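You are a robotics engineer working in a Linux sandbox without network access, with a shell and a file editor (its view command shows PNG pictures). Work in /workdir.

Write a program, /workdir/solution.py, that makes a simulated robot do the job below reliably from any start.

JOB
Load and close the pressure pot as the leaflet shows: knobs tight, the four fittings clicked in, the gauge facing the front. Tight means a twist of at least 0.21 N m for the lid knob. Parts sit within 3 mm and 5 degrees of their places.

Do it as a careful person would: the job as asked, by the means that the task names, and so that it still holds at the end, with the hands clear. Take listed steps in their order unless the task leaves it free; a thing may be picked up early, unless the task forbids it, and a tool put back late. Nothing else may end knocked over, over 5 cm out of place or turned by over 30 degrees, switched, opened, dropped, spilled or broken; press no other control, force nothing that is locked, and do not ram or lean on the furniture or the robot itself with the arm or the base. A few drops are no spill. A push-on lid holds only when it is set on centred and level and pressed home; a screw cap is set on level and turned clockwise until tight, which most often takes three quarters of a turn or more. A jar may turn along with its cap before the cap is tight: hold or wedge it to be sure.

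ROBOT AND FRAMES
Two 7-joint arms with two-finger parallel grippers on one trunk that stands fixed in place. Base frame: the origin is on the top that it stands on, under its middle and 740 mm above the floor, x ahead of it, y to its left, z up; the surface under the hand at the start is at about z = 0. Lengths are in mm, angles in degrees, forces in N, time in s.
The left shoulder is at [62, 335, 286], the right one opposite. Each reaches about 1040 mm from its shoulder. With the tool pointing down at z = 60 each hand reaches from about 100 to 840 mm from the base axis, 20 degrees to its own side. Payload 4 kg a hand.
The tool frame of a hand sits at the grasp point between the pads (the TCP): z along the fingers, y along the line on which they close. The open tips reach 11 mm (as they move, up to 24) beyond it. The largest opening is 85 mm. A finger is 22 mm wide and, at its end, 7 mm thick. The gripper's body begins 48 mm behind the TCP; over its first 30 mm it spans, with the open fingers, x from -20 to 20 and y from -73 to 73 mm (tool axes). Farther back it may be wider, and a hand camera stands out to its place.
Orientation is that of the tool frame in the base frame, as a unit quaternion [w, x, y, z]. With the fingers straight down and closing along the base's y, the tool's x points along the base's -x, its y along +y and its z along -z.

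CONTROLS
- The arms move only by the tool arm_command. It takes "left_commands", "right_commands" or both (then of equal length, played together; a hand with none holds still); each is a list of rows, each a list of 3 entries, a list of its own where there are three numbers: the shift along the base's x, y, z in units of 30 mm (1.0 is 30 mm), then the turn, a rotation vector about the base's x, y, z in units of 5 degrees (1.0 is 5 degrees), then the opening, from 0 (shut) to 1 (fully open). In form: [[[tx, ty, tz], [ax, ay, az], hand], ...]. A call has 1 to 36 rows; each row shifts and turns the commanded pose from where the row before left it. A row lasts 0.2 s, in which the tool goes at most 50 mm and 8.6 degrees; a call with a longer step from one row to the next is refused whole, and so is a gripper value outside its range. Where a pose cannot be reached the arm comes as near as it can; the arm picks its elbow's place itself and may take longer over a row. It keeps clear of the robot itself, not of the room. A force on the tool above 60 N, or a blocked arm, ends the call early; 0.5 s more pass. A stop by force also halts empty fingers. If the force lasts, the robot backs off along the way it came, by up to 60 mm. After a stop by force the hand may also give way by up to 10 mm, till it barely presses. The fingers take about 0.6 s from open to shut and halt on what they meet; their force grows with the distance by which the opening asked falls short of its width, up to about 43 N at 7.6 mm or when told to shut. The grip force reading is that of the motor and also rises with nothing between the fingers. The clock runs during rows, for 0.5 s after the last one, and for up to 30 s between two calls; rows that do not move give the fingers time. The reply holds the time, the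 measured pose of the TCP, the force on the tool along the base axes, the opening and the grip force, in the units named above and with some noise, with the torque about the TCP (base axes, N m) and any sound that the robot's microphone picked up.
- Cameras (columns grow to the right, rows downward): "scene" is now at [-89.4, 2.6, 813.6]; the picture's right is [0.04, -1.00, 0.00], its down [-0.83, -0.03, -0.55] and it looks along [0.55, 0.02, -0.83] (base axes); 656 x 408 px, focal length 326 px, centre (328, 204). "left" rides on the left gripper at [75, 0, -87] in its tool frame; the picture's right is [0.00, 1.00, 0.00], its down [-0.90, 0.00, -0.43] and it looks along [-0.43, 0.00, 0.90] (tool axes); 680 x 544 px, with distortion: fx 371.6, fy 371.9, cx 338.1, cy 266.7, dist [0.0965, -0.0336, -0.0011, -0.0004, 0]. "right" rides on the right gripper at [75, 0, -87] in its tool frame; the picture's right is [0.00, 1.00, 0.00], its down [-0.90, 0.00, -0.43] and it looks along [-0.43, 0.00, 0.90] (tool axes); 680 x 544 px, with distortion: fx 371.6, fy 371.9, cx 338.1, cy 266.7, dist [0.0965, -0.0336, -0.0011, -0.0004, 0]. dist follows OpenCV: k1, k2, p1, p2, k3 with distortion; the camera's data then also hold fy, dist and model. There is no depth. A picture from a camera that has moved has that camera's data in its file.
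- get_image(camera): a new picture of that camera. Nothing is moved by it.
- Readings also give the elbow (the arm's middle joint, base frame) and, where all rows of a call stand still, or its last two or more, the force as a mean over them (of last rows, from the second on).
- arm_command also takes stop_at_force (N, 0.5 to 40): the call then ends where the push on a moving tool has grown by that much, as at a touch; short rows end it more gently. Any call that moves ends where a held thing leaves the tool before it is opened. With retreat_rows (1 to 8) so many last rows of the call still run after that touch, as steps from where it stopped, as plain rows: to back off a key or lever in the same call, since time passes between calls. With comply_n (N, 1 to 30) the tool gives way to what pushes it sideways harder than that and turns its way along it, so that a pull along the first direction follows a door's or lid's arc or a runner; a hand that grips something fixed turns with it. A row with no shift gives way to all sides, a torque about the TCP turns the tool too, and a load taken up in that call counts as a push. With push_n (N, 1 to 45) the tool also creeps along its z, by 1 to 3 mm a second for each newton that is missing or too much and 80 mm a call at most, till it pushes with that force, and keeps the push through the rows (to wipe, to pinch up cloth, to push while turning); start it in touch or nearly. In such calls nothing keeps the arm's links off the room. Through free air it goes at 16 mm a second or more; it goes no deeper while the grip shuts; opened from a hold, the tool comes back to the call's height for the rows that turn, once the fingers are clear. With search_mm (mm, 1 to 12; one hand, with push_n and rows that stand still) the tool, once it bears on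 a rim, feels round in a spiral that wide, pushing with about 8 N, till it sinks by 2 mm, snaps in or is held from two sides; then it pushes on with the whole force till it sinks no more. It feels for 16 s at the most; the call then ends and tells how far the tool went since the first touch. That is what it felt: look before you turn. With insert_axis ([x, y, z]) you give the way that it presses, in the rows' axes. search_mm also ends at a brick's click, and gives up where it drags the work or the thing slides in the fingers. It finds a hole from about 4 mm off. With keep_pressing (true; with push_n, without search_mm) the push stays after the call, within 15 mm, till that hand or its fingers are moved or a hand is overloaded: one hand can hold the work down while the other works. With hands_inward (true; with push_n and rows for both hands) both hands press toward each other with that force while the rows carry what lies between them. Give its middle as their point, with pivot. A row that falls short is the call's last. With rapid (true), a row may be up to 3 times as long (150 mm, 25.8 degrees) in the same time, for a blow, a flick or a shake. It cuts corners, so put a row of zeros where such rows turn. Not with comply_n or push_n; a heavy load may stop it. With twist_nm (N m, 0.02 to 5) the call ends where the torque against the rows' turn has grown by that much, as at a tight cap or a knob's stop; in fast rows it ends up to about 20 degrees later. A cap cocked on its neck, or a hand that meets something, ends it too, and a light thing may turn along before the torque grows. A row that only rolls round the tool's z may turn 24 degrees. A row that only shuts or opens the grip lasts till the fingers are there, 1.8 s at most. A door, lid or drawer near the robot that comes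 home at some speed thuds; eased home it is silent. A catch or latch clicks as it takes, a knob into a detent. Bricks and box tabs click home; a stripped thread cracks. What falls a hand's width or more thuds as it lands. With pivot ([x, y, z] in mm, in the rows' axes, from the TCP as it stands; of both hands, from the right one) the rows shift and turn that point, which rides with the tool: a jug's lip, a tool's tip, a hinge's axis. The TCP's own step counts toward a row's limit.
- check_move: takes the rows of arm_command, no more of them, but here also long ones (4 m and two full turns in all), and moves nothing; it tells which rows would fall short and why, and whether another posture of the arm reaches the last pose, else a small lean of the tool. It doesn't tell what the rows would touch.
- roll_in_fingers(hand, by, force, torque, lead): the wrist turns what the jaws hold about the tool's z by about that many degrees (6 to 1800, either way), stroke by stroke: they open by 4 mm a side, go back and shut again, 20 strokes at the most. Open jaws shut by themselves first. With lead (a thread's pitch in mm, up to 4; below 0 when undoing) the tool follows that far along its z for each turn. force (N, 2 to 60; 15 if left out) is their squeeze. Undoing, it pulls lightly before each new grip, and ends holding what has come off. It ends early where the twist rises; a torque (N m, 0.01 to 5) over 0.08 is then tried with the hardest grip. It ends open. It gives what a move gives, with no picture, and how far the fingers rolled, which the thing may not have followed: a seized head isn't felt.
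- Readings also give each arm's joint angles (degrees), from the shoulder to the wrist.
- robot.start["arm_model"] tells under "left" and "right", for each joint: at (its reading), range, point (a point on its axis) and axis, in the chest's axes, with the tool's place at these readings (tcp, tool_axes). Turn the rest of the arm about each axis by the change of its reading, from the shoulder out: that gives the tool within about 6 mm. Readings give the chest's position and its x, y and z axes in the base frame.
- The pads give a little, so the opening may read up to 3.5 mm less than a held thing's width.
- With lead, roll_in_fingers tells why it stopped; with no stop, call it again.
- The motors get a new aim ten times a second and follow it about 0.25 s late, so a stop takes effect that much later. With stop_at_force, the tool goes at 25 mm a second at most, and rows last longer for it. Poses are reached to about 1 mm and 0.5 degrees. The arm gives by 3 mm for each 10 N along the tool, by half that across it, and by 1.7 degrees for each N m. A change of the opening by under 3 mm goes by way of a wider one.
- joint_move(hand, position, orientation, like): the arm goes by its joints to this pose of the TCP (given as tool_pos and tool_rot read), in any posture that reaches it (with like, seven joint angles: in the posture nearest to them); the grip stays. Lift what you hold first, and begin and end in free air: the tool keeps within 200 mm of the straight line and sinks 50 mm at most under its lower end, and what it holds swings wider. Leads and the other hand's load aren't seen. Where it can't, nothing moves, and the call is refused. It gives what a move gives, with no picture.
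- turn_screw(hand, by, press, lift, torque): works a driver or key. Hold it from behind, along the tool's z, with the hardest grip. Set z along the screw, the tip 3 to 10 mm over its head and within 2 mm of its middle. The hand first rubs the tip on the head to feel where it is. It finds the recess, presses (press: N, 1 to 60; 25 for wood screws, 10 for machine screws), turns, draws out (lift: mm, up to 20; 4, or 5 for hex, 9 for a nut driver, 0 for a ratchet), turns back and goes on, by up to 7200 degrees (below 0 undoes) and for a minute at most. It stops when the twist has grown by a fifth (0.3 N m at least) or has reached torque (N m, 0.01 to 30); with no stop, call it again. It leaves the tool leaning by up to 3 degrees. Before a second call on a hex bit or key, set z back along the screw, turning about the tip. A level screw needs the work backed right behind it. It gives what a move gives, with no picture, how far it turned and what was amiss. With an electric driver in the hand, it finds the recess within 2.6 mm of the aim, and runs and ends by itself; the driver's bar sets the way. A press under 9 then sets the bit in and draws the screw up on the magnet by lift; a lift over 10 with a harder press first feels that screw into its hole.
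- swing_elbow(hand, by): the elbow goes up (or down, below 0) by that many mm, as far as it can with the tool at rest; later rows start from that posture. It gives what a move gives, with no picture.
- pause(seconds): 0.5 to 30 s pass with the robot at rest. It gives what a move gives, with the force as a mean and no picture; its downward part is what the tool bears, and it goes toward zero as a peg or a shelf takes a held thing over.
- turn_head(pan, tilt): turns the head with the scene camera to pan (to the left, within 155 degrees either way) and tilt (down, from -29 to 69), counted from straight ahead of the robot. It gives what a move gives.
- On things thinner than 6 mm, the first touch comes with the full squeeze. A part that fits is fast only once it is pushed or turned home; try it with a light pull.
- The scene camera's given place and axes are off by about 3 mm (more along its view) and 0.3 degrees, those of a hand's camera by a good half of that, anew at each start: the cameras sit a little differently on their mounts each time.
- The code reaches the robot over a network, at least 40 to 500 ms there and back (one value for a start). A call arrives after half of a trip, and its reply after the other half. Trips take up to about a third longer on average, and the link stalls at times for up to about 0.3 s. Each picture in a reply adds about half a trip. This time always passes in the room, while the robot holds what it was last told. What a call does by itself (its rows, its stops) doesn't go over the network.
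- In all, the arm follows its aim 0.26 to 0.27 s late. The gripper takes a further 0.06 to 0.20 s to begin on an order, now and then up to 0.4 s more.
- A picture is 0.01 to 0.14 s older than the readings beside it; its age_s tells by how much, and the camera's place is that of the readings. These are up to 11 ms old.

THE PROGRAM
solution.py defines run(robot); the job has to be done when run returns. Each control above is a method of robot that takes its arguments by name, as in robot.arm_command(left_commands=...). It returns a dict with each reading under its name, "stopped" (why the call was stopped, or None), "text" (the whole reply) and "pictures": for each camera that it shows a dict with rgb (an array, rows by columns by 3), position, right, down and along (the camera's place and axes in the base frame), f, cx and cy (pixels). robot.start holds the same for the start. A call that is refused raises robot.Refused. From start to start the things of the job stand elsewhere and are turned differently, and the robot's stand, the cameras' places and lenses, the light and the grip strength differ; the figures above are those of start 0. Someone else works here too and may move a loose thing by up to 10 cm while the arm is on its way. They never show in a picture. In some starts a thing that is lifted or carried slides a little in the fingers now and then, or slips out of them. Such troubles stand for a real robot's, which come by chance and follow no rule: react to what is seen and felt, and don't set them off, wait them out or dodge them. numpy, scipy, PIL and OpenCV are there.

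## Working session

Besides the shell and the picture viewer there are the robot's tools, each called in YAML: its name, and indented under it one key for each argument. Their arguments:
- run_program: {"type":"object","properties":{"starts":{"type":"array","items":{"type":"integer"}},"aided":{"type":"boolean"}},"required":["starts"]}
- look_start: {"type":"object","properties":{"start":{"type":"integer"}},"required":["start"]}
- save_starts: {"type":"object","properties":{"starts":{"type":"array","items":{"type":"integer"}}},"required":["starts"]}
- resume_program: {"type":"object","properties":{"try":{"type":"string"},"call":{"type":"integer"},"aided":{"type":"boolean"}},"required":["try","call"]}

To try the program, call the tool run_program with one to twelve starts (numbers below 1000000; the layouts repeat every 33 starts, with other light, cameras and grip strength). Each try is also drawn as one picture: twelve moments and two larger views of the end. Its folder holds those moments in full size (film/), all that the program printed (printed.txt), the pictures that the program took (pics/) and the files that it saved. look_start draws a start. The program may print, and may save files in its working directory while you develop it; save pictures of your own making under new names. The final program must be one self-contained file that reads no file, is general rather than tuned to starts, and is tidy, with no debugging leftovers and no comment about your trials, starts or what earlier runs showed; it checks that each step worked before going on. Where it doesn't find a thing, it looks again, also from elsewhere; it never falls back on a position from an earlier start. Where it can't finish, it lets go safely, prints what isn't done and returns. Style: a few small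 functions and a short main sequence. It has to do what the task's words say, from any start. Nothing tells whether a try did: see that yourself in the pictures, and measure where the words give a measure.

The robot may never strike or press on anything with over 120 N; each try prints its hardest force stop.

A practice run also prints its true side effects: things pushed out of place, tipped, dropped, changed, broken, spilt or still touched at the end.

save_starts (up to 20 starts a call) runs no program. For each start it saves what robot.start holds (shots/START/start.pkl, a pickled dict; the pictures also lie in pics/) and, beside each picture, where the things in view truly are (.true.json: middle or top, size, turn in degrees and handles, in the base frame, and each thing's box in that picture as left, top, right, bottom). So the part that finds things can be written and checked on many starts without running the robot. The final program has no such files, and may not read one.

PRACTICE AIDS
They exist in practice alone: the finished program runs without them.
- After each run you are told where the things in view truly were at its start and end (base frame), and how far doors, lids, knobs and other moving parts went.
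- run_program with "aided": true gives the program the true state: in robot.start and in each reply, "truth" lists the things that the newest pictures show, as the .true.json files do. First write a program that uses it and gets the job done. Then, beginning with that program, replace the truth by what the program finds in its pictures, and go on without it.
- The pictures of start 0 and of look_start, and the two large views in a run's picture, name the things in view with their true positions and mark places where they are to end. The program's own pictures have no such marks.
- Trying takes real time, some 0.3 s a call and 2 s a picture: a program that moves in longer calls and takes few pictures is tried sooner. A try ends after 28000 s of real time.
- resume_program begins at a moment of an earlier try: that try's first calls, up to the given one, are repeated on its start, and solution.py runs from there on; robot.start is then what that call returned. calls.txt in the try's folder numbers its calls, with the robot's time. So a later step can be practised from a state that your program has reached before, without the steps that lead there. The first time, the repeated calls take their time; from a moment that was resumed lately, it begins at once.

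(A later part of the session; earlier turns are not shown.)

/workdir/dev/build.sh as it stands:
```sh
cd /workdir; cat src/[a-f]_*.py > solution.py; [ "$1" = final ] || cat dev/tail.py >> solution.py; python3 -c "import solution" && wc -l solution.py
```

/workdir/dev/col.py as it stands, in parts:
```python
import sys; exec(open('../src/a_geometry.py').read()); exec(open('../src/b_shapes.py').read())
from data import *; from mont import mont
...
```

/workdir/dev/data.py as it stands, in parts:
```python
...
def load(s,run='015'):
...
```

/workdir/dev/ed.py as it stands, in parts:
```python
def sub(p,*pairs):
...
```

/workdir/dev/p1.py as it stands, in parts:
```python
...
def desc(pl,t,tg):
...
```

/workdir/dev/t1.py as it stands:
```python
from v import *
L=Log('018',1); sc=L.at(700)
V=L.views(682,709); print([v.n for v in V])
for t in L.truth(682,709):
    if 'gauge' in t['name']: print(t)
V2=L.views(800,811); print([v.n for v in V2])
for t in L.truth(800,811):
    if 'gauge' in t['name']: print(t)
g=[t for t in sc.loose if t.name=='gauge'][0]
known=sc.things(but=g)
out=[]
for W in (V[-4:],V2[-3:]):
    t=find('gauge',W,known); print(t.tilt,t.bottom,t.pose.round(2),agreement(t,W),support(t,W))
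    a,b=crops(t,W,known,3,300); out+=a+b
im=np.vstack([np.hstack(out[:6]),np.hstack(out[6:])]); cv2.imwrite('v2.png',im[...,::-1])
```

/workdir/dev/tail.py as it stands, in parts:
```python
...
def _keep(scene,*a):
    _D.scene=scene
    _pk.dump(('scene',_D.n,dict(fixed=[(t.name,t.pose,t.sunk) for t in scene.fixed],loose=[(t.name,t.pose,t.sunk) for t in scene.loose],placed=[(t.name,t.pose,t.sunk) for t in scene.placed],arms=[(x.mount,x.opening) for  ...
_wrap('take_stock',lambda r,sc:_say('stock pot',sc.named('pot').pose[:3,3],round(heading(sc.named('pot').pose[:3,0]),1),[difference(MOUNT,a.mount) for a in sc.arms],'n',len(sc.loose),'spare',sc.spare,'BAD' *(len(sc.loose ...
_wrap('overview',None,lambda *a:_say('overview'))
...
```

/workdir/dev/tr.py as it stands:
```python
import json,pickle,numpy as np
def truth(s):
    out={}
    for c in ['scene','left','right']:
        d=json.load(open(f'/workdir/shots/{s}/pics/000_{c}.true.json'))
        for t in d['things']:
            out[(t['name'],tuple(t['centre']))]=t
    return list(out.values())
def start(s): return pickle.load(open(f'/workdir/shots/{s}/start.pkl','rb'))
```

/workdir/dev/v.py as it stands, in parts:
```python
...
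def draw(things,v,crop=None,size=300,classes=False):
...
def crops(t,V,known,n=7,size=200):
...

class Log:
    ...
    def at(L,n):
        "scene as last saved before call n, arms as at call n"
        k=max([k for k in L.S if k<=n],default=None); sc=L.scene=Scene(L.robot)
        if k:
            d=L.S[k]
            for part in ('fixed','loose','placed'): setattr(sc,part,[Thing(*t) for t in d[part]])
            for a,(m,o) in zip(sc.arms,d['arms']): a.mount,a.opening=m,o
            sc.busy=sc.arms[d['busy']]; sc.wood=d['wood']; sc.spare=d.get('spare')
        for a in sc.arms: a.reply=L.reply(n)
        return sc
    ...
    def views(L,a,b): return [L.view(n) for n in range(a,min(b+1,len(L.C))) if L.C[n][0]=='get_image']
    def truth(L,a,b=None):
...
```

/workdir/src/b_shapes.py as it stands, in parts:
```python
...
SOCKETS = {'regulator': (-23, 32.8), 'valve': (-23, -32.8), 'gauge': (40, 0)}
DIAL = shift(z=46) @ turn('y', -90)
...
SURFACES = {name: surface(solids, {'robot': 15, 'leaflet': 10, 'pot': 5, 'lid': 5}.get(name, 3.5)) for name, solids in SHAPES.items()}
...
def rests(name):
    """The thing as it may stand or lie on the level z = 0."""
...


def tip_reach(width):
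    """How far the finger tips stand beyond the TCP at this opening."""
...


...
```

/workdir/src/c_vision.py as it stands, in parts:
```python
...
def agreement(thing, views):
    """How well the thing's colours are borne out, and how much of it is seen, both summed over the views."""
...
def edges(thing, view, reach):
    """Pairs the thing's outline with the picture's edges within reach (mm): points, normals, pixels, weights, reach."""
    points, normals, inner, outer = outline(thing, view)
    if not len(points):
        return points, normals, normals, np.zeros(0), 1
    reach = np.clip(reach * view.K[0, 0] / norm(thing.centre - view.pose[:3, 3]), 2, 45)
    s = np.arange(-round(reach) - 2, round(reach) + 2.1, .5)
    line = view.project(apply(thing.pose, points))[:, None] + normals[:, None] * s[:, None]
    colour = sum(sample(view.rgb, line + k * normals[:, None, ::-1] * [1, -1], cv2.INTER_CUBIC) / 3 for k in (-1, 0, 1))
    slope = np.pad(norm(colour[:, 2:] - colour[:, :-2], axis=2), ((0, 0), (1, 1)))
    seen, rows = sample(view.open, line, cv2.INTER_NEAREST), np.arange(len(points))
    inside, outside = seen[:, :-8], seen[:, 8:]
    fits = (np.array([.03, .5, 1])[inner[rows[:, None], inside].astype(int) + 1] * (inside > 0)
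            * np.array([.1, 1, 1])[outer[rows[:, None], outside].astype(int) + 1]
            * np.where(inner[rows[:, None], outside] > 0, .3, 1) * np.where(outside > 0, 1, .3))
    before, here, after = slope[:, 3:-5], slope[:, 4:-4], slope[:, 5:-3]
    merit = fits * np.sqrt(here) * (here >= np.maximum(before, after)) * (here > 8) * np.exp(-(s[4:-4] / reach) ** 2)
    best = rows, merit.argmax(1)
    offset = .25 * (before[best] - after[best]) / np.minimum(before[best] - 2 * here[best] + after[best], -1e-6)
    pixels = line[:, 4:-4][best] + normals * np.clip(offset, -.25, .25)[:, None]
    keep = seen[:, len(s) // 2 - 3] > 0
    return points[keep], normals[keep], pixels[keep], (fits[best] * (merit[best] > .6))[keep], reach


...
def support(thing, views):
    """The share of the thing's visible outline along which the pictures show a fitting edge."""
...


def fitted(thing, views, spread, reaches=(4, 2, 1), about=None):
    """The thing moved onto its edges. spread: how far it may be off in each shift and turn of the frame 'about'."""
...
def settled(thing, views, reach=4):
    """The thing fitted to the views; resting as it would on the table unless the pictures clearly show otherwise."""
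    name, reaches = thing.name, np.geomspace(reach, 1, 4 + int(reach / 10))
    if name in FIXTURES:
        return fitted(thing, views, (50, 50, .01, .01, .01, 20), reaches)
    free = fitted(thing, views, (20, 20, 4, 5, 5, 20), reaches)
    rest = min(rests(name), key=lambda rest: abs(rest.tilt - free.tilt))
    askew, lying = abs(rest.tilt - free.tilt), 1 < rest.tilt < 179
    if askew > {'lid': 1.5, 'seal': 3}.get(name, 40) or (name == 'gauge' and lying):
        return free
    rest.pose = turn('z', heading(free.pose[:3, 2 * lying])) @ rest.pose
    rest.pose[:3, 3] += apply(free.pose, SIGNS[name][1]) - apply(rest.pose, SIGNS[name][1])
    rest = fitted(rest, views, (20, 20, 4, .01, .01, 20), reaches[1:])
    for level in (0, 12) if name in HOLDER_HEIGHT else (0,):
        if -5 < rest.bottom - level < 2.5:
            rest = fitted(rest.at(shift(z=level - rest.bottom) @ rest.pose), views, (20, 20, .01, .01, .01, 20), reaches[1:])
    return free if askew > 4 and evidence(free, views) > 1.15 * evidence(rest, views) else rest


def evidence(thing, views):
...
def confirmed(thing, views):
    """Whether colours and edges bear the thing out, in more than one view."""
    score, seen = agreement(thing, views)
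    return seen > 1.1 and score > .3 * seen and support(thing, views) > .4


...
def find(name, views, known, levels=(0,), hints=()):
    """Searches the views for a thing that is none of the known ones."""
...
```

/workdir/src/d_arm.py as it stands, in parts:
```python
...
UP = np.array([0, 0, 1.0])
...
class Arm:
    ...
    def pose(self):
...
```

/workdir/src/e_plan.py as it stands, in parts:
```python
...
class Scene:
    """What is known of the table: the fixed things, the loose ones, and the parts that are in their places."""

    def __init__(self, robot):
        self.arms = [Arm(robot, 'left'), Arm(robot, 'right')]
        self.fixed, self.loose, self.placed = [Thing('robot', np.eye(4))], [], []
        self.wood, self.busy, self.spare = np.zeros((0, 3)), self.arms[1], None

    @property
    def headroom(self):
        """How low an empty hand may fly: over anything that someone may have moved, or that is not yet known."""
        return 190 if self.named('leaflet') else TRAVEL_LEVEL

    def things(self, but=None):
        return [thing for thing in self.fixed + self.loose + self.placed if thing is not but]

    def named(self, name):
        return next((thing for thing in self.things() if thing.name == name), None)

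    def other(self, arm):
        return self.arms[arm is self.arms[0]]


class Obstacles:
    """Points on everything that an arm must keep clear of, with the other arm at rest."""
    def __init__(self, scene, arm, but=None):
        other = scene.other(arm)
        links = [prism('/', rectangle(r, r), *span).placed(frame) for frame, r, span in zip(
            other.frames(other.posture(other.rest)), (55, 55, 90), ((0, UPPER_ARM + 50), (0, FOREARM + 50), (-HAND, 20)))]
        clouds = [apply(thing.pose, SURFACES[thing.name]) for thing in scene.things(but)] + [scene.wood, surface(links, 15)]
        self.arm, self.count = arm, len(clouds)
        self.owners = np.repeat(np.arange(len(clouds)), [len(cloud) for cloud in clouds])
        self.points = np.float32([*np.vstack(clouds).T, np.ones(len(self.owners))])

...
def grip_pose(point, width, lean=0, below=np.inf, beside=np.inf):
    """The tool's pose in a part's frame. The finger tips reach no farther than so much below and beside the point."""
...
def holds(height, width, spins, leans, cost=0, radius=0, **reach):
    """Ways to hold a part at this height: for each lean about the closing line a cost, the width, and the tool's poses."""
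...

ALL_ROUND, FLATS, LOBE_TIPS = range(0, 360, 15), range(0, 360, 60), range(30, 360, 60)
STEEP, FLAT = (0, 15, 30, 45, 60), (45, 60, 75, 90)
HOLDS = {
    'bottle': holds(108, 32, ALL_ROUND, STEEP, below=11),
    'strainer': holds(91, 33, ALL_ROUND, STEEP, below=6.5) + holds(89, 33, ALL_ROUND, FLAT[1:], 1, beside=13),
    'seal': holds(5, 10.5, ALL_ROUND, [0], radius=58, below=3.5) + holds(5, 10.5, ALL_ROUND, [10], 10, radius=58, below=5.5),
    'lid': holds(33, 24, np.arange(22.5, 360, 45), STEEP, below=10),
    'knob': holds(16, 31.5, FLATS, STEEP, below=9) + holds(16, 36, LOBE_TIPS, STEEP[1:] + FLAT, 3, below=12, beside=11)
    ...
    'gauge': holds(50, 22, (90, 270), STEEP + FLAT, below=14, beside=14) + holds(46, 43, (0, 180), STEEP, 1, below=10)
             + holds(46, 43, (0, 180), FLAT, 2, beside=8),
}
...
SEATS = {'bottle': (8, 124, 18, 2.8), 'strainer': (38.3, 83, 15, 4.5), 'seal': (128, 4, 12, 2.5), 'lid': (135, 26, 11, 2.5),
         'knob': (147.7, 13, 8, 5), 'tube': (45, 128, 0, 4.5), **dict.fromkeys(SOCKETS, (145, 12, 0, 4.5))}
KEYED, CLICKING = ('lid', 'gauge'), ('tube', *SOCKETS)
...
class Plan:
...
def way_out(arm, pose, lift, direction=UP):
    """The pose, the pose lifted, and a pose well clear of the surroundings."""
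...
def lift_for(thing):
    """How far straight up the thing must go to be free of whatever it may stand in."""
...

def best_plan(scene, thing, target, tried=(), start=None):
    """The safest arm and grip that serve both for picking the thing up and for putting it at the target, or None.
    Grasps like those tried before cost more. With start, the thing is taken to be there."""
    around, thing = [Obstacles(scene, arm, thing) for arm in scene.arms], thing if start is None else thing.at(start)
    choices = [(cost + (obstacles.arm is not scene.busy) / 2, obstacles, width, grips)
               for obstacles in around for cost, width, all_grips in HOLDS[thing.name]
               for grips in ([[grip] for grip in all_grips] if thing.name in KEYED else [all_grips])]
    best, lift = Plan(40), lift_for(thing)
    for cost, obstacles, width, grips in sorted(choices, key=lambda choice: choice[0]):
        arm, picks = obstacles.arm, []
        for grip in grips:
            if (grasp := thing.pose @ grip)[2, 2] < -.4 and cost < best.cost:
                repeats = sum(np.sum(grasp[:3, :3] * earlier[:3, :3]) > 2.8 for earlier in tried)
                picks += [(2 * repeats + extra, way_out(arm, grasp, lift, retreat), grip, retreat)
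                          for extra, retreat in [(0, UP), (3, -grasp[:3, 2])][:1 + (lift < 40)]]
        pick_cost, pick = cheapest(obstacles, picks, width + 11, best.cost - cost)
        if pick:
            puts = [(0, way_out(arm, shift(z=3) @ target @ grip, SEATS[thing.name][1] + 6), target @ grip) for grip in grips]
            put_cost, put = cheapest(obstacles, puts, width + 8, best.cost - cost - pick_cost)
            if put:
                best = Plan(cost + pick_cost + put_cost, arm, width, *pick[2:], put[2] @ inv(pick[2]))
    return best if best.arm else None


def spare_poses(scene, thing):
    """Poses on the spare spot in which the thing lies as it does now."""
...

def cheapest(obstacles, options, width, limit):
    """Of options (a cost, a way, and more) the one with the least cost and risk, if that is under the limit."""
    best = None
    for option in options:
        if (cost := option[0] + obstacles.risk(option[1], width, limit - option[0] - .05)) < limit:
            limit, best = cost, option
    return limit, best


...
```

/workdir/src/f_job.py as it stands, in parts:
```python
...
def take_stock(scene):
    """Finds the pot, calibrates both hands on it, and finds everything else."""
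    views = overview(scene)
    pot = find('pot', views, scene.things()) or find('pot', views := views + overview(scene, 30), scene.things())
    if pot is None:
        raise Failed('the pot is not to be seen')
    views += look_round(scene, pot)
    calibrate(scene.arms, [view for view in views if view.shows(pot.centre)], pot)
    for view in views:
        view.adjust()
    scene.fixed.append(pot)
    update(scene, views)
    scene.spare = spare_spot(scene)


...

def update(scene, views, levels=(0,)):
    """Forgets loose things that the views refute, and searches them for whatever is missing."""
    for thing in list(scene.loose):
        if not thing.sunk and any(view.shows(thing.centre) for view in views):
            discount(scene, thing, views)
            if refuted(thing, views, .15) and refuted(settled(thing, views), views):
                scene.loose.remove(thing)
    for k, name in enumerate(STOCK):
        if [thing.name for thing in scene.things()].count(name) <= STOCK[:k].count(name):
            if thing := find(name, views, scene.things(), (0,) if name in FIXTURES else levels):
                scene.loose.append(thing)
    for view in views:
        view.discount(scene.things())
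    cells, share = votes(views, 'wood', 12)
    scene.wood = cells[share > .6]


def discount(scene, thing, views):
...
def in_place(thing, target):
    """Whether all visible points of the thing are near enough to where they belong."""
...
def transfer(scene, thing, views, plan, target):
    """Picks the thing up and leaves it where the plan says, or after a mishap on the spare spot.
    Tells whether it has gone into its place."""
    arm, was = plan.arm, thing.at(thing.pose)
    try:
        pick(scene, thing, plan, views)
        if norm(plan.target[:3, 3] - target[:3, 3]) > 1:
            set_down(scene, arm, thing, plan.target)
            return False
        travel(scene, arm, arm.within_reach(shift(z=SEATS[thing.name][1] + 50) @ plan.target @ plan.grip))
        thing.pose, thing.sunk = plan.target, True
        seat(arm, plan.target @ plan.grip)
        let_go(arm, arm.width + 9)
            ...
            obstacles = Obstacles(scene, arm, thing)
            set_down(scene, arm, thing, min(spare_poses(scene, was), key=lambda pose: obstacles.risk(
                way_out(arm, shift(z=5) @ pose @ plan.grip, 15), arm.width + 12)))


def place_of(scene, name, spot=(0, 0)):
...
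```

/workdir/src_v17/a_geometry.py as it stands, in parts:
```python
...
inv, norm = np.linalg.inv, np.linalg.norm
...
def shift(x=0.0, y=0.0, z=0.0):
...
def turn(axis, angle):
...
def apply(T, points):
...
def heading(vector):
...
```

View /workdir/dev/v.png

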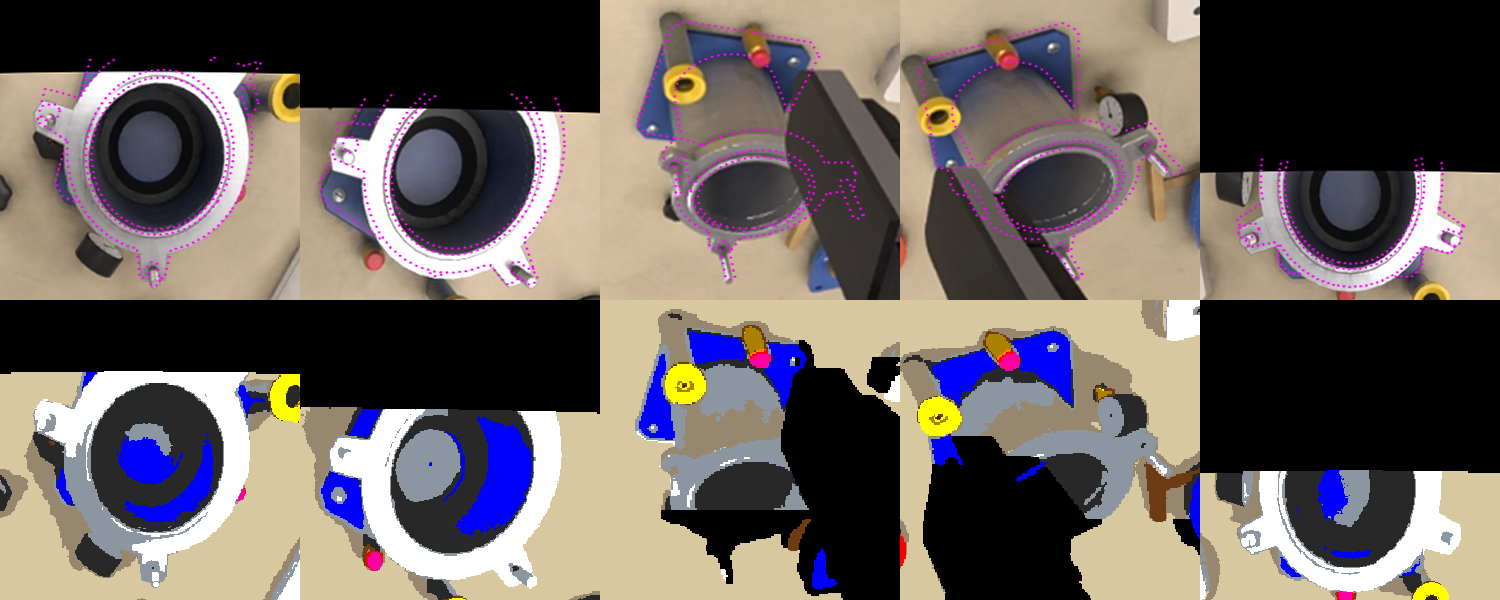

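View /workdir/dev/v2.png

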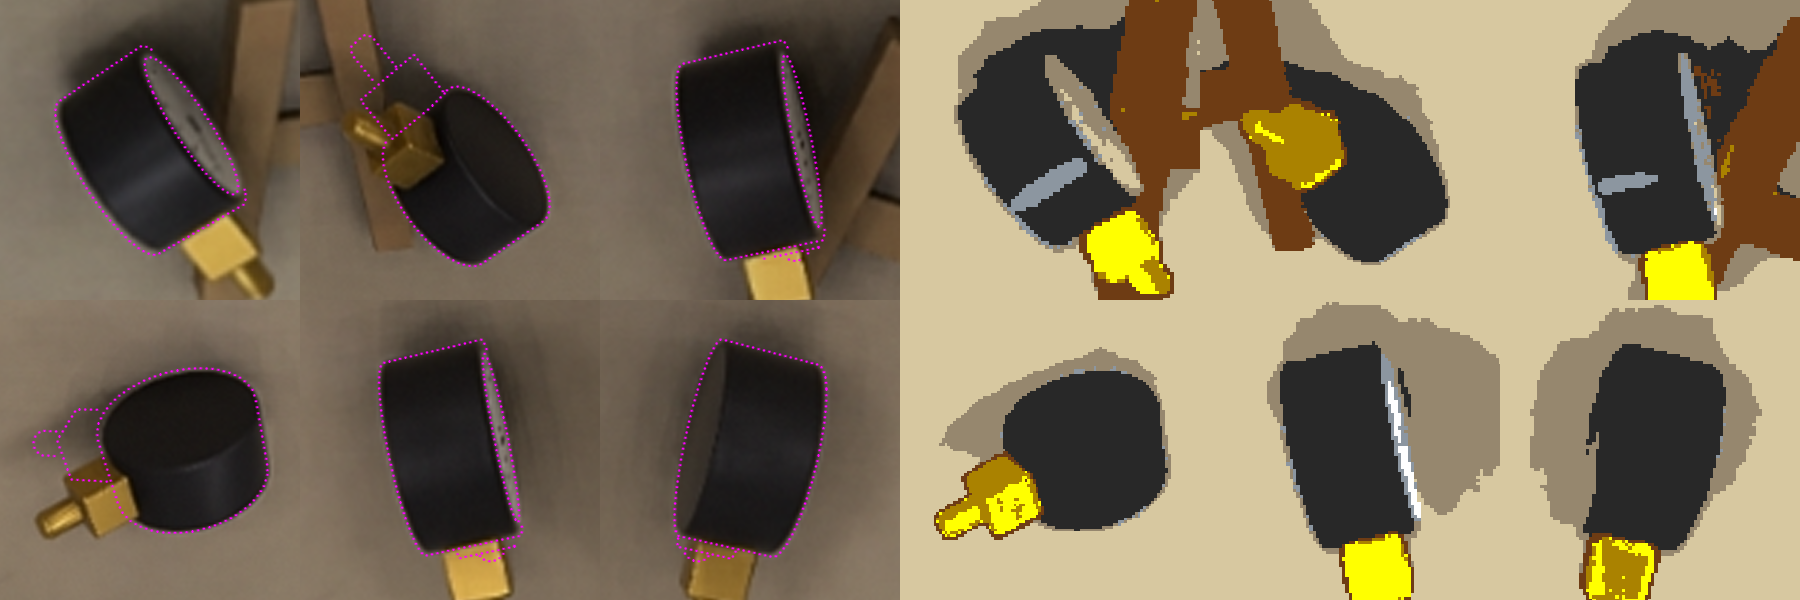

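```bash
cd /workdir/dev; cat > t5.py <<'E'
from v import *
L=Log('018',5); sc=L.at(590)
g=[t for t in sc.loose if t.name=='regulator'][0]
known=sc.things(but=g)
V=L.views(560,596); print([v.n for v in V])
V=V[-4:]
for v in V: v.discount(known)
t=settled(g,V); print(t.pose[:3,3],agreement(t,V),support(t,V),[agreement(t,[v]).round(2) for v in V])
a,b=crops(t,V,known,4,300)
L=Log('018',30); sc=L.at(680)
g=[t for t in sc.loose if t.name=='gauge'][0]
known=sc.things(but=g)
V=L.views(664,687); print([v.n for v in V])
t=find('gauge',V[-4:],known); print(t.pose.round(2),t.tilt)
print([(x['name'],x['centre'],x['yaw'],x['tilt']) for x in L.truth(664,687)])
c=[cv2.resize(draw([t],v),(375,300)) for v in V[-4:]]
im=np.vstack([np.hstack(a+b[:1]),np.hstack(c)]); cv2.imwrite('v2.png',im[...,::-1])
pickle.dump(t.pose,open('g30.pkl','wb'))
E
python3 t5.py
```

```text
[578, 580, 584, 588, 592, 596]
[395.2  95.9   7.2] [1.3 1.9] 0.39431818181818173 [array([0., 0.]), array([0.8, 0.8]), array([0.6, 0.7]), array([-0.1,  0.3])]
[667, 671, 675, 679, 683, 687]
[[   0.    -0.6   -0.8  570.4]
 [   0.    -0.8    0.6 -117.7]
 [  -1.    -0.    -0.    10.4]
 [   0.     0.     0.     1. ]] 90.16188348116142
[('sealant bottle', [530.0, 20.0, 65.0], -8.0, 0), ('neck strainer', [530.0, 20.0, 86.0], -2.0, 0), ('lid seal', [530.0, 19.0, 131.0], 86.0, 0), ('pot lid', [531.0, 7.0, 154.0], 0.0, 0), ('lid knob', [603.0, 47.0, 154.0], 29.0, 0), ('lid knob', [530.0, -58.0, 154.0], -36.0, 0), ('lid knob', [457.0, 47.0, 154.0], -31.0, 0), ('dip tube', [531.0, 19.0, 123.0], 33.0, 0), ('pressure gauge', [543.0, -99.0, 11.0], 55.0, 90), ('safety valve', [564.0, -4.0, 169.0], -174.0, 0), ('air regulator', [498.0, -4.0, 171.0], 74.0, 0), ('fittings rack', [728.0, -25.0, 13.0], -32.0, 0), ('lid rest', [699.0, -198.0, 6.0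], 19.0, 0), ('seal rest', [340.0, -109.0, 6.0], 1.0, 0), ('leaflet', [735.0, 280.0, 133.0], -1.0, 0), ('strainer rack', [195.0, -60.0, 43.0], 0.0, 0), ('tube stand', [207.0, 63.0, 70.0], 1.0, 0)]
```

View /workdir/dev/v2.png

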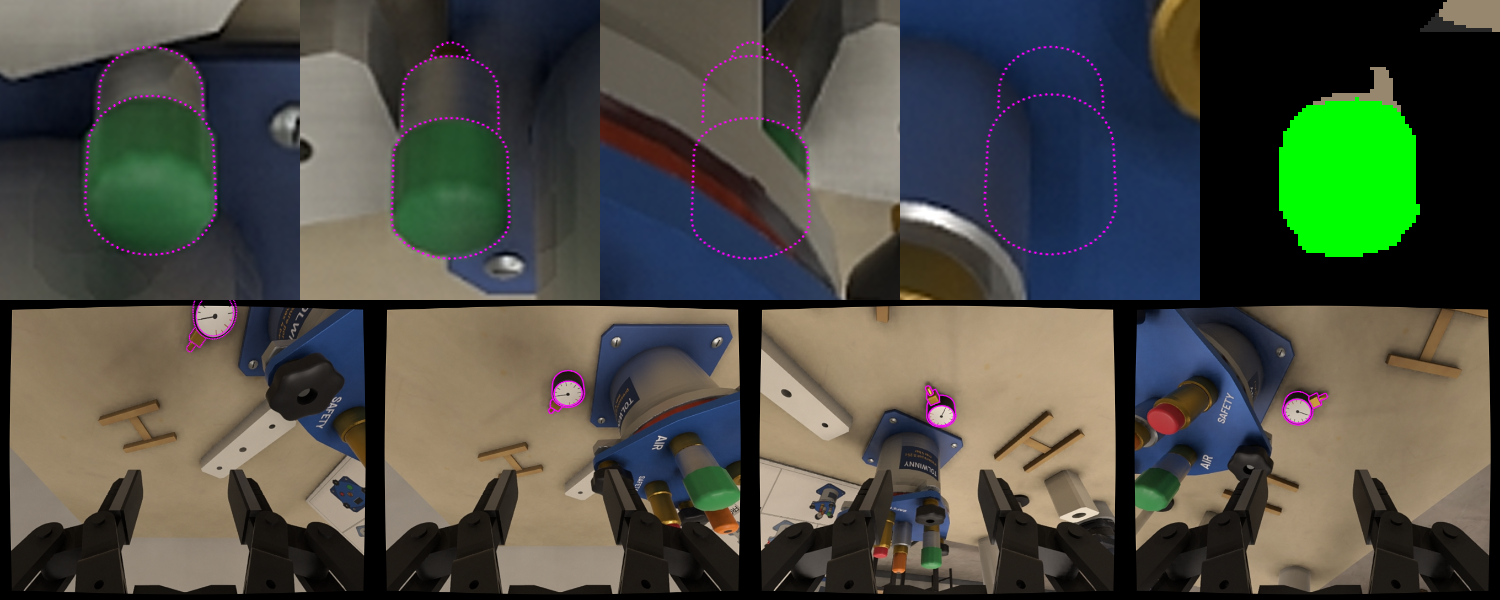

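```bash
cd /workdir; for n in bottle strainer seal lid knob tube regulator valve gauge; do echo -n "$n: "; cat runs/018_start*/trace.txt | grep -E "in.place $n" | awk '{printf "%s%s ", ($3=="NOT"?"!":""), $(NF-1)}'; echo; done; echo; cat runs/018_start*/trace.txt | grep located | sed -E 's/.*located ([a-z]+)@.*err(\[[^]]*\]).*(\[[^]]*\])$/\1 \3/' | tr -d '[]' | awk '{n[$1]++; if(!($1 in a)||$2<a[$1])a[$1]=$2; if(!($1 in b)||$3<b[$1])b[$1]=$3; if(!($1 in c)||$4<c[$1])c[$1]=$4; s[$1]+=$4} END{for(k in n)print k,n[k],"min ratio",a[k],"seen",b[k],"support",c[k],s[k]/n[k]}'; sed -n '/===== seal/,/===== lid/p' runs/018_start1/trace.txt | cut -c1-170; sed -n '/===== tighten/,/===== tube/p' runs/018_start4/trace.txt | cut -c1-150 | grep -v "twist_nm"
```

```text
bottle: 1.5 0.3 1.0 1.1 0.4 1.8 0.6 1.0 0.7 1.3 0.5 
strainer: 1.3 0.9 1.1 1.1 1.4 0.5 0.3 1.2 0.8 1.1 1.2 
seal: 0.9 !2.8 1.0 0.8 0.9 1.0 1.1 0.9 0.9 1.2 0.8 1.2 
lid: 1.1 1.2 1.0 1.4 1.5 1.6 1.9 1.8 1.1 1.0 1.1 1.5 1.3 1.4 1.0 0.9 1.6 1.8 1.4 1.0 1.5 1.4 
knob: 2.5 1.0 1.4 1.8 1.8 1.7 1.3 2.0 2.1 2.1 1.1 2.0 1.3 2.1 1.8 2.8 1.9 1.5 2.3 2.1 1.6 1.9 1.0 1.2 3.0 0.9 2.5 1.9 1.8 1.1 1.7 1.1 1.9 
tube: 0.7 0.4 0.4 0.4 0.6 0.3 0.4 0.5 0.4 0.8 0.4 
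regulator: 0.7 0.4 0.6 0.9 0.7 0.7 0.8 0.7 1.0 1.1 
valve: 0.8 0.5 0.4 0.4 0.3 0.4 0.9 0.0 0.3 0.4 
gauge: 1.6 1.7 1.6 1.6 1.6 1.2 1.5 1.4 2.0 

gauge 33 min ratio 0.32 seen 1.2 support 0.52 0.679091
strainer 22 min ratio 0.78 seen 1.3 support 0.46 0.693182
lid 23 min ratio 0.75 seen 2.0 support 0.73 0.789565
regulator 20 min ratio 0.64 seen 2.0 support 0.67 0.8415
tube 22 min ratio 0.48 seen 1.9 support 0.67 0.825455
knob 67 min ratio 0.56 seen 1.4 support 0.65 0.831194
seal 23 min ratio 0.48 seen 1.9 support 0.71 0.897826
valve 20 min ratio 0.40 seen 1.9 support 0.57 0.7345
bottle 23 min ratio 0.46 seen 1.5 support 0.73 0.81087
[122 t338] ===== seal
[130 t357] located seal@[339 248  15] t0/0 err[ 0.4  0.2 -0.5] [0.73 1.9 0.71]
[130 t357] plan left c1.6 w10.5 lean 0/0  [420.  70. 128.]
[145 t407] held w 10.8 seal@[419  71 184] t0/0 err[  80.3 -176.8  168. ]
[149 t414]    {'stop_at_force': 5} [404.5 126.9 156.3] f [0.5 1.2 1. ] ['stopped in row 4 (left hand): touch']
[149 t414] seated [-0.5  0.9  2.7]
[156 t432] located seal@[420  71 132] t2/1 err[-0.5  0.3  0.2] [0.56 2.0 0.93]
[156 t432] NOT in place seal 2.8 True
[156 t432] plan left c2.2 w10.5 lean 2/0  [420.  70. 128.]
[171 t469] held w 9.8 seal@[423  71 184] t0/1 err[ 2.9 -0.3 52.2]
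[175 t476]    {'stop_at_force': 5} [405.4 125.9 156.3] f [0.6 0.1 0.7] ['stopped in row 4 (left hand): touch']
[175 t476] seated [ 0.4 -0.1  2.7]
[182 t494] located seal@[420  70 132] t0/0 err[ 0.5  0.4 -0.1] [0.51 2.0 0.88]
[182 t494] in_place seal 1.0 True
[182 t494] ===== lid
[304 t779] ===== tighten
[334 t866] run down right w 31.3 f [0.5, -3.2, 0.2] twist 0.03
[366 t953] run down right w 31.5 f [-0.4, -0.2, 1.1] twist 0.02
[399 t1038] run down right w 31.7 f [-2.4, -0.3, 0.6] twist 0.04
[411 t1064]   grip twist 0.0 w 31.5 j7 -116.3 f [0.1, 2.1, -0.1]
[419 t1084] nip False twist 0.36 w 31.5 j7 -31.0 z 177.1
[429 t1103]   grip twist -0.01 w 31.7 j7 -122.3 f [0.7, 0.1, 0.5]
[441 t1127] nip False twist 0.35 w 31.7 j7 -52.7 z 174.5
[453 t1148]   grip twist -0.04 w 31.5 j7 -132.3 f [0.1, -1.3, 0.6]
[467 t1175] nip False twist 0.43 w 31.5 j7 -56.0 z 175.5
[478 t1207]   grip twist -0.18 w 31.2 j7 -126.4 f [-1.7, 1.0, 2.3]
[479 t1208] nip True twist 0.55 w 32.1 j7 -125.3 z 176.8
[488 t1222]   grip twist 0.25 w 31.4 j7 -125.5 f [0.7, -0.8, 0.2]
[490 t1226] nip True twist 0.36 w 31.4 j7 -122.1 z 174.5
[502 t1244]   grip twist -0.15 w 31.5 j7 -134.4 f [-1.6, 0.8, 3.2]
[505 t1249] nip True twist 0.46 w 32.0 j7 -129.8 z 175.6
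[514 t1270] in_place lid 0.9 True
[514 t1270] ===== tube
```

```bash
cd /workdir; cat dev/p2.py dev/all.sh dev/ed.py; for s in 0 1 2 3 4 6 8 11 14 30; do grep -E " nip " runs/018_start$s/trace.txt | awk '{printf "%s:%s ", substr($4,1,1), $6}'; echo; done
```

```text
# planner stress test: one part dropped at a random place
from p1 import *
from scipy.spatial import cKDTree
for s in map(int,sys.argv[1:]):
    rng=np.random.default_rng(s); sc=scene_of(s); pot=sc.named('pot').pose; out=[]
    for n,xy in JOB:
        t=[x for x in sc.loose if x.name==n][0]; tg=pot@shift(*xy,SEATS[n][0]); R=list(rests(n))
        if len(R)>1 and n!='bottle':
            tree=cKDTree(np.vstack([apply(x.pose,SURFACES[x.name]) for x in sc.things(t)]))
            for k in range(2):
                while True:
                    r=R[rng.integers(1,len(R))]; t.pose=shift(*(pot[:2,3]+rng.normal(0,110,2)))@turn('z',rng.uniform(0,360))@r.pose
                    P=apply(t.pose,SURFACES[n])
                    if tree.query(P)[0].min()>3 and np.abs(apply(inv(pot),P)[:,:2]).max(1).min()>76: break
                t0=time.time(); pl=any_plan(sc,t,tg,[]); d=tree.query(P)[0].min()
                out.append(desc(pl,t,tg)+f' t{t.tilt:.0f} d{d:.0f} p{norm(t.centre[:2]-pot[:2,3]):.0f} {time.time()-t0:.0f}s')
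        sc.loose.remove(t); sc.placed.append(Thing(n,tg,True))
    print(s,' | '.join(out),flush=True)
export OMP_NUM_THREADS=1 OPENBLAS_NUM_THREADS=1; (python3 $1 3 4 5 7 8 11 > o1.txt 2>&1 &  python3 $1 14 18 20 21 29 30 > o2.txt 2>&1; wait); cat o1.txt o2.txt
def sub(p,*pairs):
    p='/workdir/'+p; s=open(p).read()
    for a,b in pairs:
        assert a in s,(p,a)
        s=s.replace(a,b)
    open(p,'w').write(s)
def between(p,a,b,new):
    p='/workdir/'+p; s=open(p).read(); i=s.index(a); j=s.index(b,i) if b else len(s); open(p,'w').write(s[:i]+new+s[j:])
F:0.43 F:0.65 F:0.4 T:0.94 T:0.47 T:0.46 
F:0.22 F:-0.25 F:0.57 T:0.66 T:0.38 T:0.46 
F:0.36 F:0.39 F:0.4 T:0.69 T:0.44 T:0.56 
F:0.55 F:0.53 F:0.39 T:0.72 T:0.46 T:0.49 
F:0.36 F:0.35 F:0.43 T:0.55 T:0.36 T:0.46 
F:0.43 F:0.4 F:0.42 T:0.59 T:0.37 T:0.37 
F:0.4 F:0.61 F:0.58 T:0.51 T:0.6 T:0.46 
F:0.33 F:0.44 F:0.5 T:0.59 T:0.37 T:0.55 
F:0.15 F:0.38 F:0.4 T:0.68 F:0.47 T:0.41 T:0.96 T:0.6 T:0.43 
F:0.36 F:0.48 F:0.35 T:0.66 T:0.4 T:0.6 
```

```bash
cd /workdir; cp -r src src_v18; cd dev; cat > e1.py <<'E'
from ed import *
sub('src/c_vision.py',
("""        return points, normals, normals, np.zeros(0), 1
    reach = np.clip(""","""        return points, normals, normals, np.zeros(0), 1
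    doubt = .3 if reach > 1 else 1
    reach = np.clip("""),
("np.where(outside > 0, 1, .3))","np.where(outside > 0, 1, doubt))"),
("""    free = fitted(thing, views, (20, 20, 4, 5, 5, 20), reaches)
""","""    free = fitted(thing, views, (20, 20, 4, 5, 5, 20), reaches)
    if name == 'gauge':
        rolls = [free.at(free.pose @ DIAL @ turn('z', angle) @ inv(DIAL)) for angle in range(20, 350, 10)]
        rolled = max(rolls, key=lambda thing: agreement(thing, views)[0] - (thing.bottom < -4))
        free = max(free, fitted(rolled, views, (20, 20, 4, 5, 5, 20), reaches), key=lambda thing: evidence(thing, views))
"""),
("support(thing, views) > .4","support(thing, views) > (.25 if thing.name == 'pot' else .4)"),
)
sub('src/e_plan.py',
("""             + holds(46, 43, (0, 180), FLAT, 2, beside=8),""","""             + holds(46, 43, (0, 180), FLAT, 2, beside=8) + holds(50, 22, (90, 270), [120], -15, below=14, beside=14),"""),
("self.wood, self.busy, self.spare = np.zeros((0, 3)), self.arms[1], None","self.wood, self.busy, self.table = np.zeros((0, 3)), self.arms[1], None"),
("""    def named(self, name):""","""    def cloud(self, but=None):
        return np.vstack([thing.surface for thing in self.things(but)] + [self.wood])

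    def named(self, name):"""),
("[apply(thing.pose, SURFACES[thing.name]) for thing in scene.things(but)]","[thing.surface for thing in scene.things(but)]"),
)
sub('src/b_shapes.py',("""    @property
    def centre(self):""","""    @property
    def surface(self):
        return apply(self.pose, SURFACES[self.name])

    @property
    def centre(self):"""))
between('src/e_plan.py','def best_plan','def cheapest','''def best_plan(scene, thing, target, tried=(), start=None, ways=None):
    """The safest arm and grip that serve both for picking the thing up and for putting it at the target, or None.
    Grasps like those tried before cost more. With start, the thing is taken to be there."""
    around, thing = [Obstacles(scene, arm, thing) for arm in scene.arms], thing if start is None else thing.at(start)
    choices = [(cost + (obstacles.arm is not scene.busy) / 2, obstacles, width, grips)
               for obstacles in around for cost, width, all_grips in ways or HOLDS[thing.name]
               for grips in ([[grip] for grip in all_grips] if thing.name in KEYED else [all_grips])]
    best, lift = Plan(40), lift_for(thing)
    for cost, obstacles, width, grips in sorted(choices, key=lambda choice: choice[0]):
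        arm, picks = obstacles.arm, []
        for grip in grips:
            if (grasp := thing.pose @ grip)[2, 2] < -.4 and cost < best.cost:
                repeats = sum(np.sum(grasp[:3, :3] * earlier[:3, :3]) > 2.8 for earlier in tried)
                picks += [(2 * repeats + extra, way_out(arm, grasp, lift, retreat), grip, retreat)
                          for extra, retreat in [(0, UP), (3, -grasp[:3, 2])][:1 + (lift < 40)]]
        pick_cost, pick = cheapest(obstacles, picks, width + 11, best.cost - cost)
        if pick:
            puts = [(0, way_out(arm, shift(z=3) @ target @ grip, SEATS[thing.name][1] + 6), target @ grip) for grip in grips]
            put_cost, put = cheapest(obstacles, puts, width + 8, best.cost - cost - pick_cost)
            if put:
                best = Plan(cost + pick_cost + put_cost, arm, width, *pick[2:], put[2] @ inv(pick[2]))
    return best if best.arm else None


def spare_spot(scene, thing):
    """The most open place on the table within easy reach."""
    taken = scene.cloud(but=thing)[::5, :2]
    return max(itertools.product(range(220, 620, 20), range(-360, 361, 20)),
               key=lambda spot: min(norm(taken - spot, axis=1).min(), cv2.pointPolygonTest(scene.table, spot, True) + 50))


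def laid_out(thing, spot, step=30):
    """Poses on this spot of the table in which the thing lies as it does now."""
    return [shift(*spot) @ turn('z', yaw) @ shift(*-thing.centre[:2], -thing.bottom) @ thing.pose for yaw in range(0, 360, step)]


def any_plan(scene, thing, target, tried=(), start=None):
    """A good plan to the target or else, if that is safer, to a pose from which the thing can be gripped better."""
    best = best_plan(scene, thing, target, tried, start)
    if best and best.cost < 20:
        return best
    spot = spare_spot(scene, thing)
    stops = [(target @ turn('z', yaw), None) for yaw in (180, 90, 270) if thing.name == 'gauge']
    stops += [(pose, None) for rest in rests(thing.name) if rest.tilt < 179 and (rest.tilt > 1 or thing.name not in CLICKING)
              for pose in laid_out(rest, spot, 60)]
    if start is None and thing.tilt > 20:
        stops += itertools.product(laid_out(thing, spot), [pinches(thing)])
    for stop, ways in stops:
        if (plan := best_plan(scene, thing, stop, tried, start, ways)) and plan.cost < (best.cost - 3 if best else np.inf):
            if (onward := (any_plan if ways else best_plan)(scene, thing, target, start=stop)) and onward.cost < 20:
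                best = plan
        if best and best.cost < 20:
            break
    return best


''')
sub('src/e_plan.py',("""ALL_ROUND, FLATS,""",'''def pinches(thing):
    """Ways to hold a thing as it lies, from any side where the pads meet it squarely. They serve for moving it aside."""
    found, points, base = [], thing.surface, heading(thing.pose[:3, 2 * (thing.tilt < 179)])
    for solid, lean in itertools.product(thing.solids, range(-40, 61, 20)):
        centre = apply(thing.pose, solid.points.mean(0))
        frames, below = [shift(*centre) @ turn('z', base + spin) for spin in ALL_ROUND], min(centre[2] - thing.bottom - 2, 14)
        local = [apply(inv(frame @ grip_pose((0, 0, 0), 0, lean, below)), points) for frame in frames]
        between = [p[(abs(p[:, 0]) < 12) & (p[:, 2] < tip_reach(0))] for p in local]
        widths = np.array([np.ptp(p[:, 1]) if len(p) and p[:, 2].min() > -25 else np.inf for p in between])
        square = (widths < 70) & (widths < np.minimum(np.roll(widths, 1), np.roll(widths, -1)) + 1) & (below > 2 + abs(lean) / 6)
        found += [(3 + (lean / 25) ** 2, width, [inv(thing.pose) @ frame @ grip_pose((0, p[:, 1].min() + width / 2, 0), width, lean, below)])
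                  for frame, p, width in itertools.compress(zip(frames, between, widths), square) if solid.facing is None]
    return found


ALL_ROUND, FLATS,'''))
between('src/f_job.py','    scene.spare = spare_spot(scene)','def update','''    taken = scene.cloud()
    scene.table = cv2.convexHull(np.float32(taken[taken[:, 2] < 30, :2]))


''')
sub('src/f_job.py',("min(spare_poses(scene, was), key","min(laid_out(was, spare_spot(scene, thing)), key"))
sub('dev/tail.py',("spare=scene.spare","table=scene.table"),("'spare',sc.spare,",""))
sub('dev/v.py',("sc.spare=d.get('spare')","sc.table=d.get('table'); tk=sc.cloud(); sc.table=cv2.convexHull(np.float32(tk[tk[:,2]<30,:2])) if sc.table is None else sc.table"))
E
python3 e1.py; cat p1.py; grep -n "spare" ../src/*.py
```

```text
from v import *
import tr
def scene_of(s):
    robot=types.SimpleNamespace(start=tr.start(s)); sc=Scene(robot)
    K,M=pickle.load(open(f'known{s}.pkl','rb'))
    for n,p in K[1:]: (sc.fixed if n=='pot' else sc.loose).append(Thing(n,p))
    sc.spare=spare_spot(sc); return sc
def desc(pl,t,tg):
    if pl is None: return '!!'+t.name
    g=t.pose@pl.grip; e=pl.target@pl.grip
    return f'{t.name[:4]} {pl.arm.side[0]} c{pl.cost:.1f} l{angle_between(-g[:3,2],UP):.0f}/{angle_between(-e[:3,2],UP):.0f}'+(' side' if pl.retreat[2]<.999 else '')+(' RELAY' if not in_place(t.at(pl.target),tg) else '')
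JOB=[(n,(0,0)) for n in ('bottle','strainer','seal','lid')]+[('knob',s) for s in STUDS]+[('tube',(0,0))]+list(SOCKETS.items())
if __name__=='__main__':
  for s in map(int,sys.argv[1:]):
    sc=scene_of(s); pot=sc.named('pot').pose; out=[]; t0=time.time()
    for n,xy in JOB:
        t=[x for x in sc.loose if x.name==n][0]
        if t.tilt>12 and n not in KEYED: t.pose=shift(*t.pose[:3,3])@turn('z',heading(t.pose[:3,2]))@turn('y',t.tilt)
        tg=pot@shift(*xy,SEATS[n][0]); pl=any_plan(sc,t,tg,[])
        if pl is None or pl.cost>4: out.append(desc(pl,t,tg))
        sc.loose.remove(t); sc.placed.append(Thing(n,tg,True))
    print(s,sc.spare,' | '.join(out),f'{time.time()-t0:.0f}s',flush=True)
../src/e_plan.py:165:def spare_spot(scene, thing):
../src/e_plan.py:182:    spot = spare_spot(scene, thing)
../src/f_job.py:212:    """Picks the thing up and leaves it where the plan says, or after a mishap on the spare spot.
../src/f_job.py:228:            set_down(scene, arm, thing, min(laid_out(was, spare_spot(scene, thing)), key=lambda pose: obstacles.risk(
```

```bash
cd /workdir/dev; python3 - <<'E'
from ed import *
sub('dev/p1.py',("sc.spare=spare_spot(sc); return sc","tk=sc.cloud(); sc.table=cv2.convexHull(np.float32(tk[tk[:,2]<30,:2])); return sc"),("print(s,sc.spare,","print(s,"),
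("(' RELAY' if not in_place(t.at(pl.target),tg) else '')","(f' R{t.at(pl.target).tilt:.0f}' if not in_place(t.at(pl.target),tg) else '')"))
E
cat > t30.py <<'E'
from p1 import *
L=Log('018',30); sc=L.at(680)
g=[t for t in sc.loose if t.name=='gauge'][0]; g.pose=pickle.load(open('g30.pkl','rb'))
tg=place_of(sc,'gauge',SOCKETS['gauge'])
t0=time.time(); P=pinches(g); print(len(P),sorted({round(p[1]) for p in P}),time.time()-t0)
for k in range(3):
    t0=time.time(); pl=any_plan(sc,g,tg,[]); print(desc(pl,g,tg),pl.width,time.time()-t0); g.pose=pl.target
for n in ('bottle','strainer','tube','knob','regulator','valve','gauge'):
    for r in list(rests(n))[1:]:
        P=pinches(r); print(n,round(r.tilt),len(P),sorted({round(p[1]) for p in P}))
E
python3 t30.py; python3 t1.py; python3 t5.py | head -2
```

```text
108 [14, 15, 24, 25, 29, 35, 36, 42, 43, 67] 0.1490626335144043
gaug r c6.7 l20/20 R90 14.064501833001827 8.409960269927979
gaug r c13.0 l15/8 R83 43 1.260937213897705
gaug r c10.8 l23/60 43 0.20717525482177734
bottle 90 24 [36, 37, 39, 40, 56]
strainer 86 25 [23, 33, 36]
tube 87 22 [5, 16, 18, 19, 33]
knob 58 108 [31, 32, 33, 35]
knob 90 57 [23, 33, 34, 35]
knob 180 82 [32, 35]
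regulator 88 72 [20, 22, 23, 25, 26, 52]
valve 90 48 [20, 21, 48]
gauge 83 82 [14, 15, 29, 39, 43, 44, 45, 68]
gauge 83 80 [14, 15, 29, 38, 39, 43, 44, 45]
gauge 65 40 [14, 22, 55, 56, 59, 63, 64]
gauge 65 40 [14, 22, 55, 56, 59, 63, 64]
[690, 694, 701, 705, 709]
{'name': 'pressure gauge', 'centre': [336.0, -107.0, 26.0], 'size': [43.0, 22.0, 67.0], 'yaw': -170.0, 'tilt': 112, 'foot_top_z': [-7.0, 58.0]}
[803, 807, 811]
{'name': 'pressure gauge', 'centre': [402.0, -333.0, 27.0], 'size': [43.0, 22.0, 67.0], 'yaw': -109.0, 'tilt': 117, 'foot_top_z': [-8.0, 61.0]}
112.60828165182126 -1.1826795197003719 [[  -0.2    0.4    0.9  305.7]
 [   1.     0.1    0.2 -115.7]
 [   0.     0.9   -0.4   38. ]
 [   0.     0.     0.     1. ]] [2.4 4. ] 0.7004615384615384
119.44019727489216 -1.4534592118591476 [[  -1.     0.1    0.2  394. ]
 [   0.3    0.5    0.8 -361. ]
 [   0.     0.9   -0.5   42.8]
 [   0.     0.     0.     1. ]] [2.2 3. ] 0.8772151898734177
[578, 580, 584, 588, 592, 596]
[395.2  95.9   7.2] [1.3 1.9] 0.8754545454545454 [array([0., 0.]), array([0.8, 0.8]), array([0.6, 0.7]), array([-0.1,  0.3])]
```

```bash
cd /workdir/dev; cat > e2.py <<'E'
from ed import *
between('src/e_plan.py','def pinches','ALL_ROUND, FLATS,','''def between_pads(points, half_width):
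    """The extent, along the closing line, of those points (in the tool's frame) that lie between pads this wide."""
    x, y, z = points[(abs(points[:, 0]) < half_width) & (points[:, 2] < tip_reach(0))].T
    return (y.min(), y.max()) if len(y) and z.min() > -25 else (-85, 85)


def pinches(thing):
    """Ways to hold a thing as it lies, from any side where the pads meet it squarely. They serve for moving it aside."""
    found, base = [], heading(thing.pose[:3, 2 * (thing.tilt < 179)])
    for solid, lean in itertools.product([solid for solid in thing.solids if solid.facing is None], range(-40, 61, 20)):
        centre = apply(thing.pose, solid.points.mean(0))
        below = min(centre[2] - thing.bottom - 2, 14)
        frames = [inv(thing.pose) @ shift(*centre) @ turn('z', base + spin) for spin in ALL_ROUND]
        local = [apply(inv(frame @ grip_pose((0, 0, 0), 0, lean, below)), SURFACES[thing.name]) for frame in frames]
        spans, cores = (np.array([between_pads(points, half) for points in local]) for half in (12, 6))
        widths = np.ptp(spans, axis=1)
        square = widths < np.min([np.roll(widths, 1), np.roll(widths, -1), np.ptp(cores, axis=1)], 0) + 1
        found += [(3 + (lean / 25) ** 2, widths[k], [frames[k] @ grip_pose((0, spans[k].mean(), 0), widths[k], lean, below)])
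                  for k in np.flatnonzero(square & (widths < 70) & (below > 2 + abs(lean) / 6))]
    return found


''')
E
python3 e2.py; python3 t30.py; (bash all.sh p2.py > p2b.txt 2>&1 &)
```

```text
76 [14, 43, 67] 0.15463876724243164
gaug r c9.2 l40/40 R90 43.06214911843292 8.539997816085815
gaug r c12.9 l15/8 R83 43 1.708059549331665
gaug r c10.8 l23/60 43 0.2522735595703125
bottle 90 15 [56]
strainer 86 25 [23, 33, 36]
tube 87 16 [5, 16, 19, 33]
knob 58 104 [31, 32, 33, 35]
knob 90 52 [23, 33, 35]
knob 180 79 [32, 35]
regulator 88 44 [22, 25, 26, 52]
valve 90 24 [20, 48]
gauge 83 66 [14, 43, 44, 45, 68]
gauge 83 62 [14, 43, 44, 45]
gauge 65 39 [14, 22, 55, 56, 59, 63, 64]
gauge 65 36 [14, 22, 55, 56, 59, 63, 64]
```

```bash
cd /workdir; bash dev/build.sh; python3 -c "import solution"
```

```text
1372 solution.py
```

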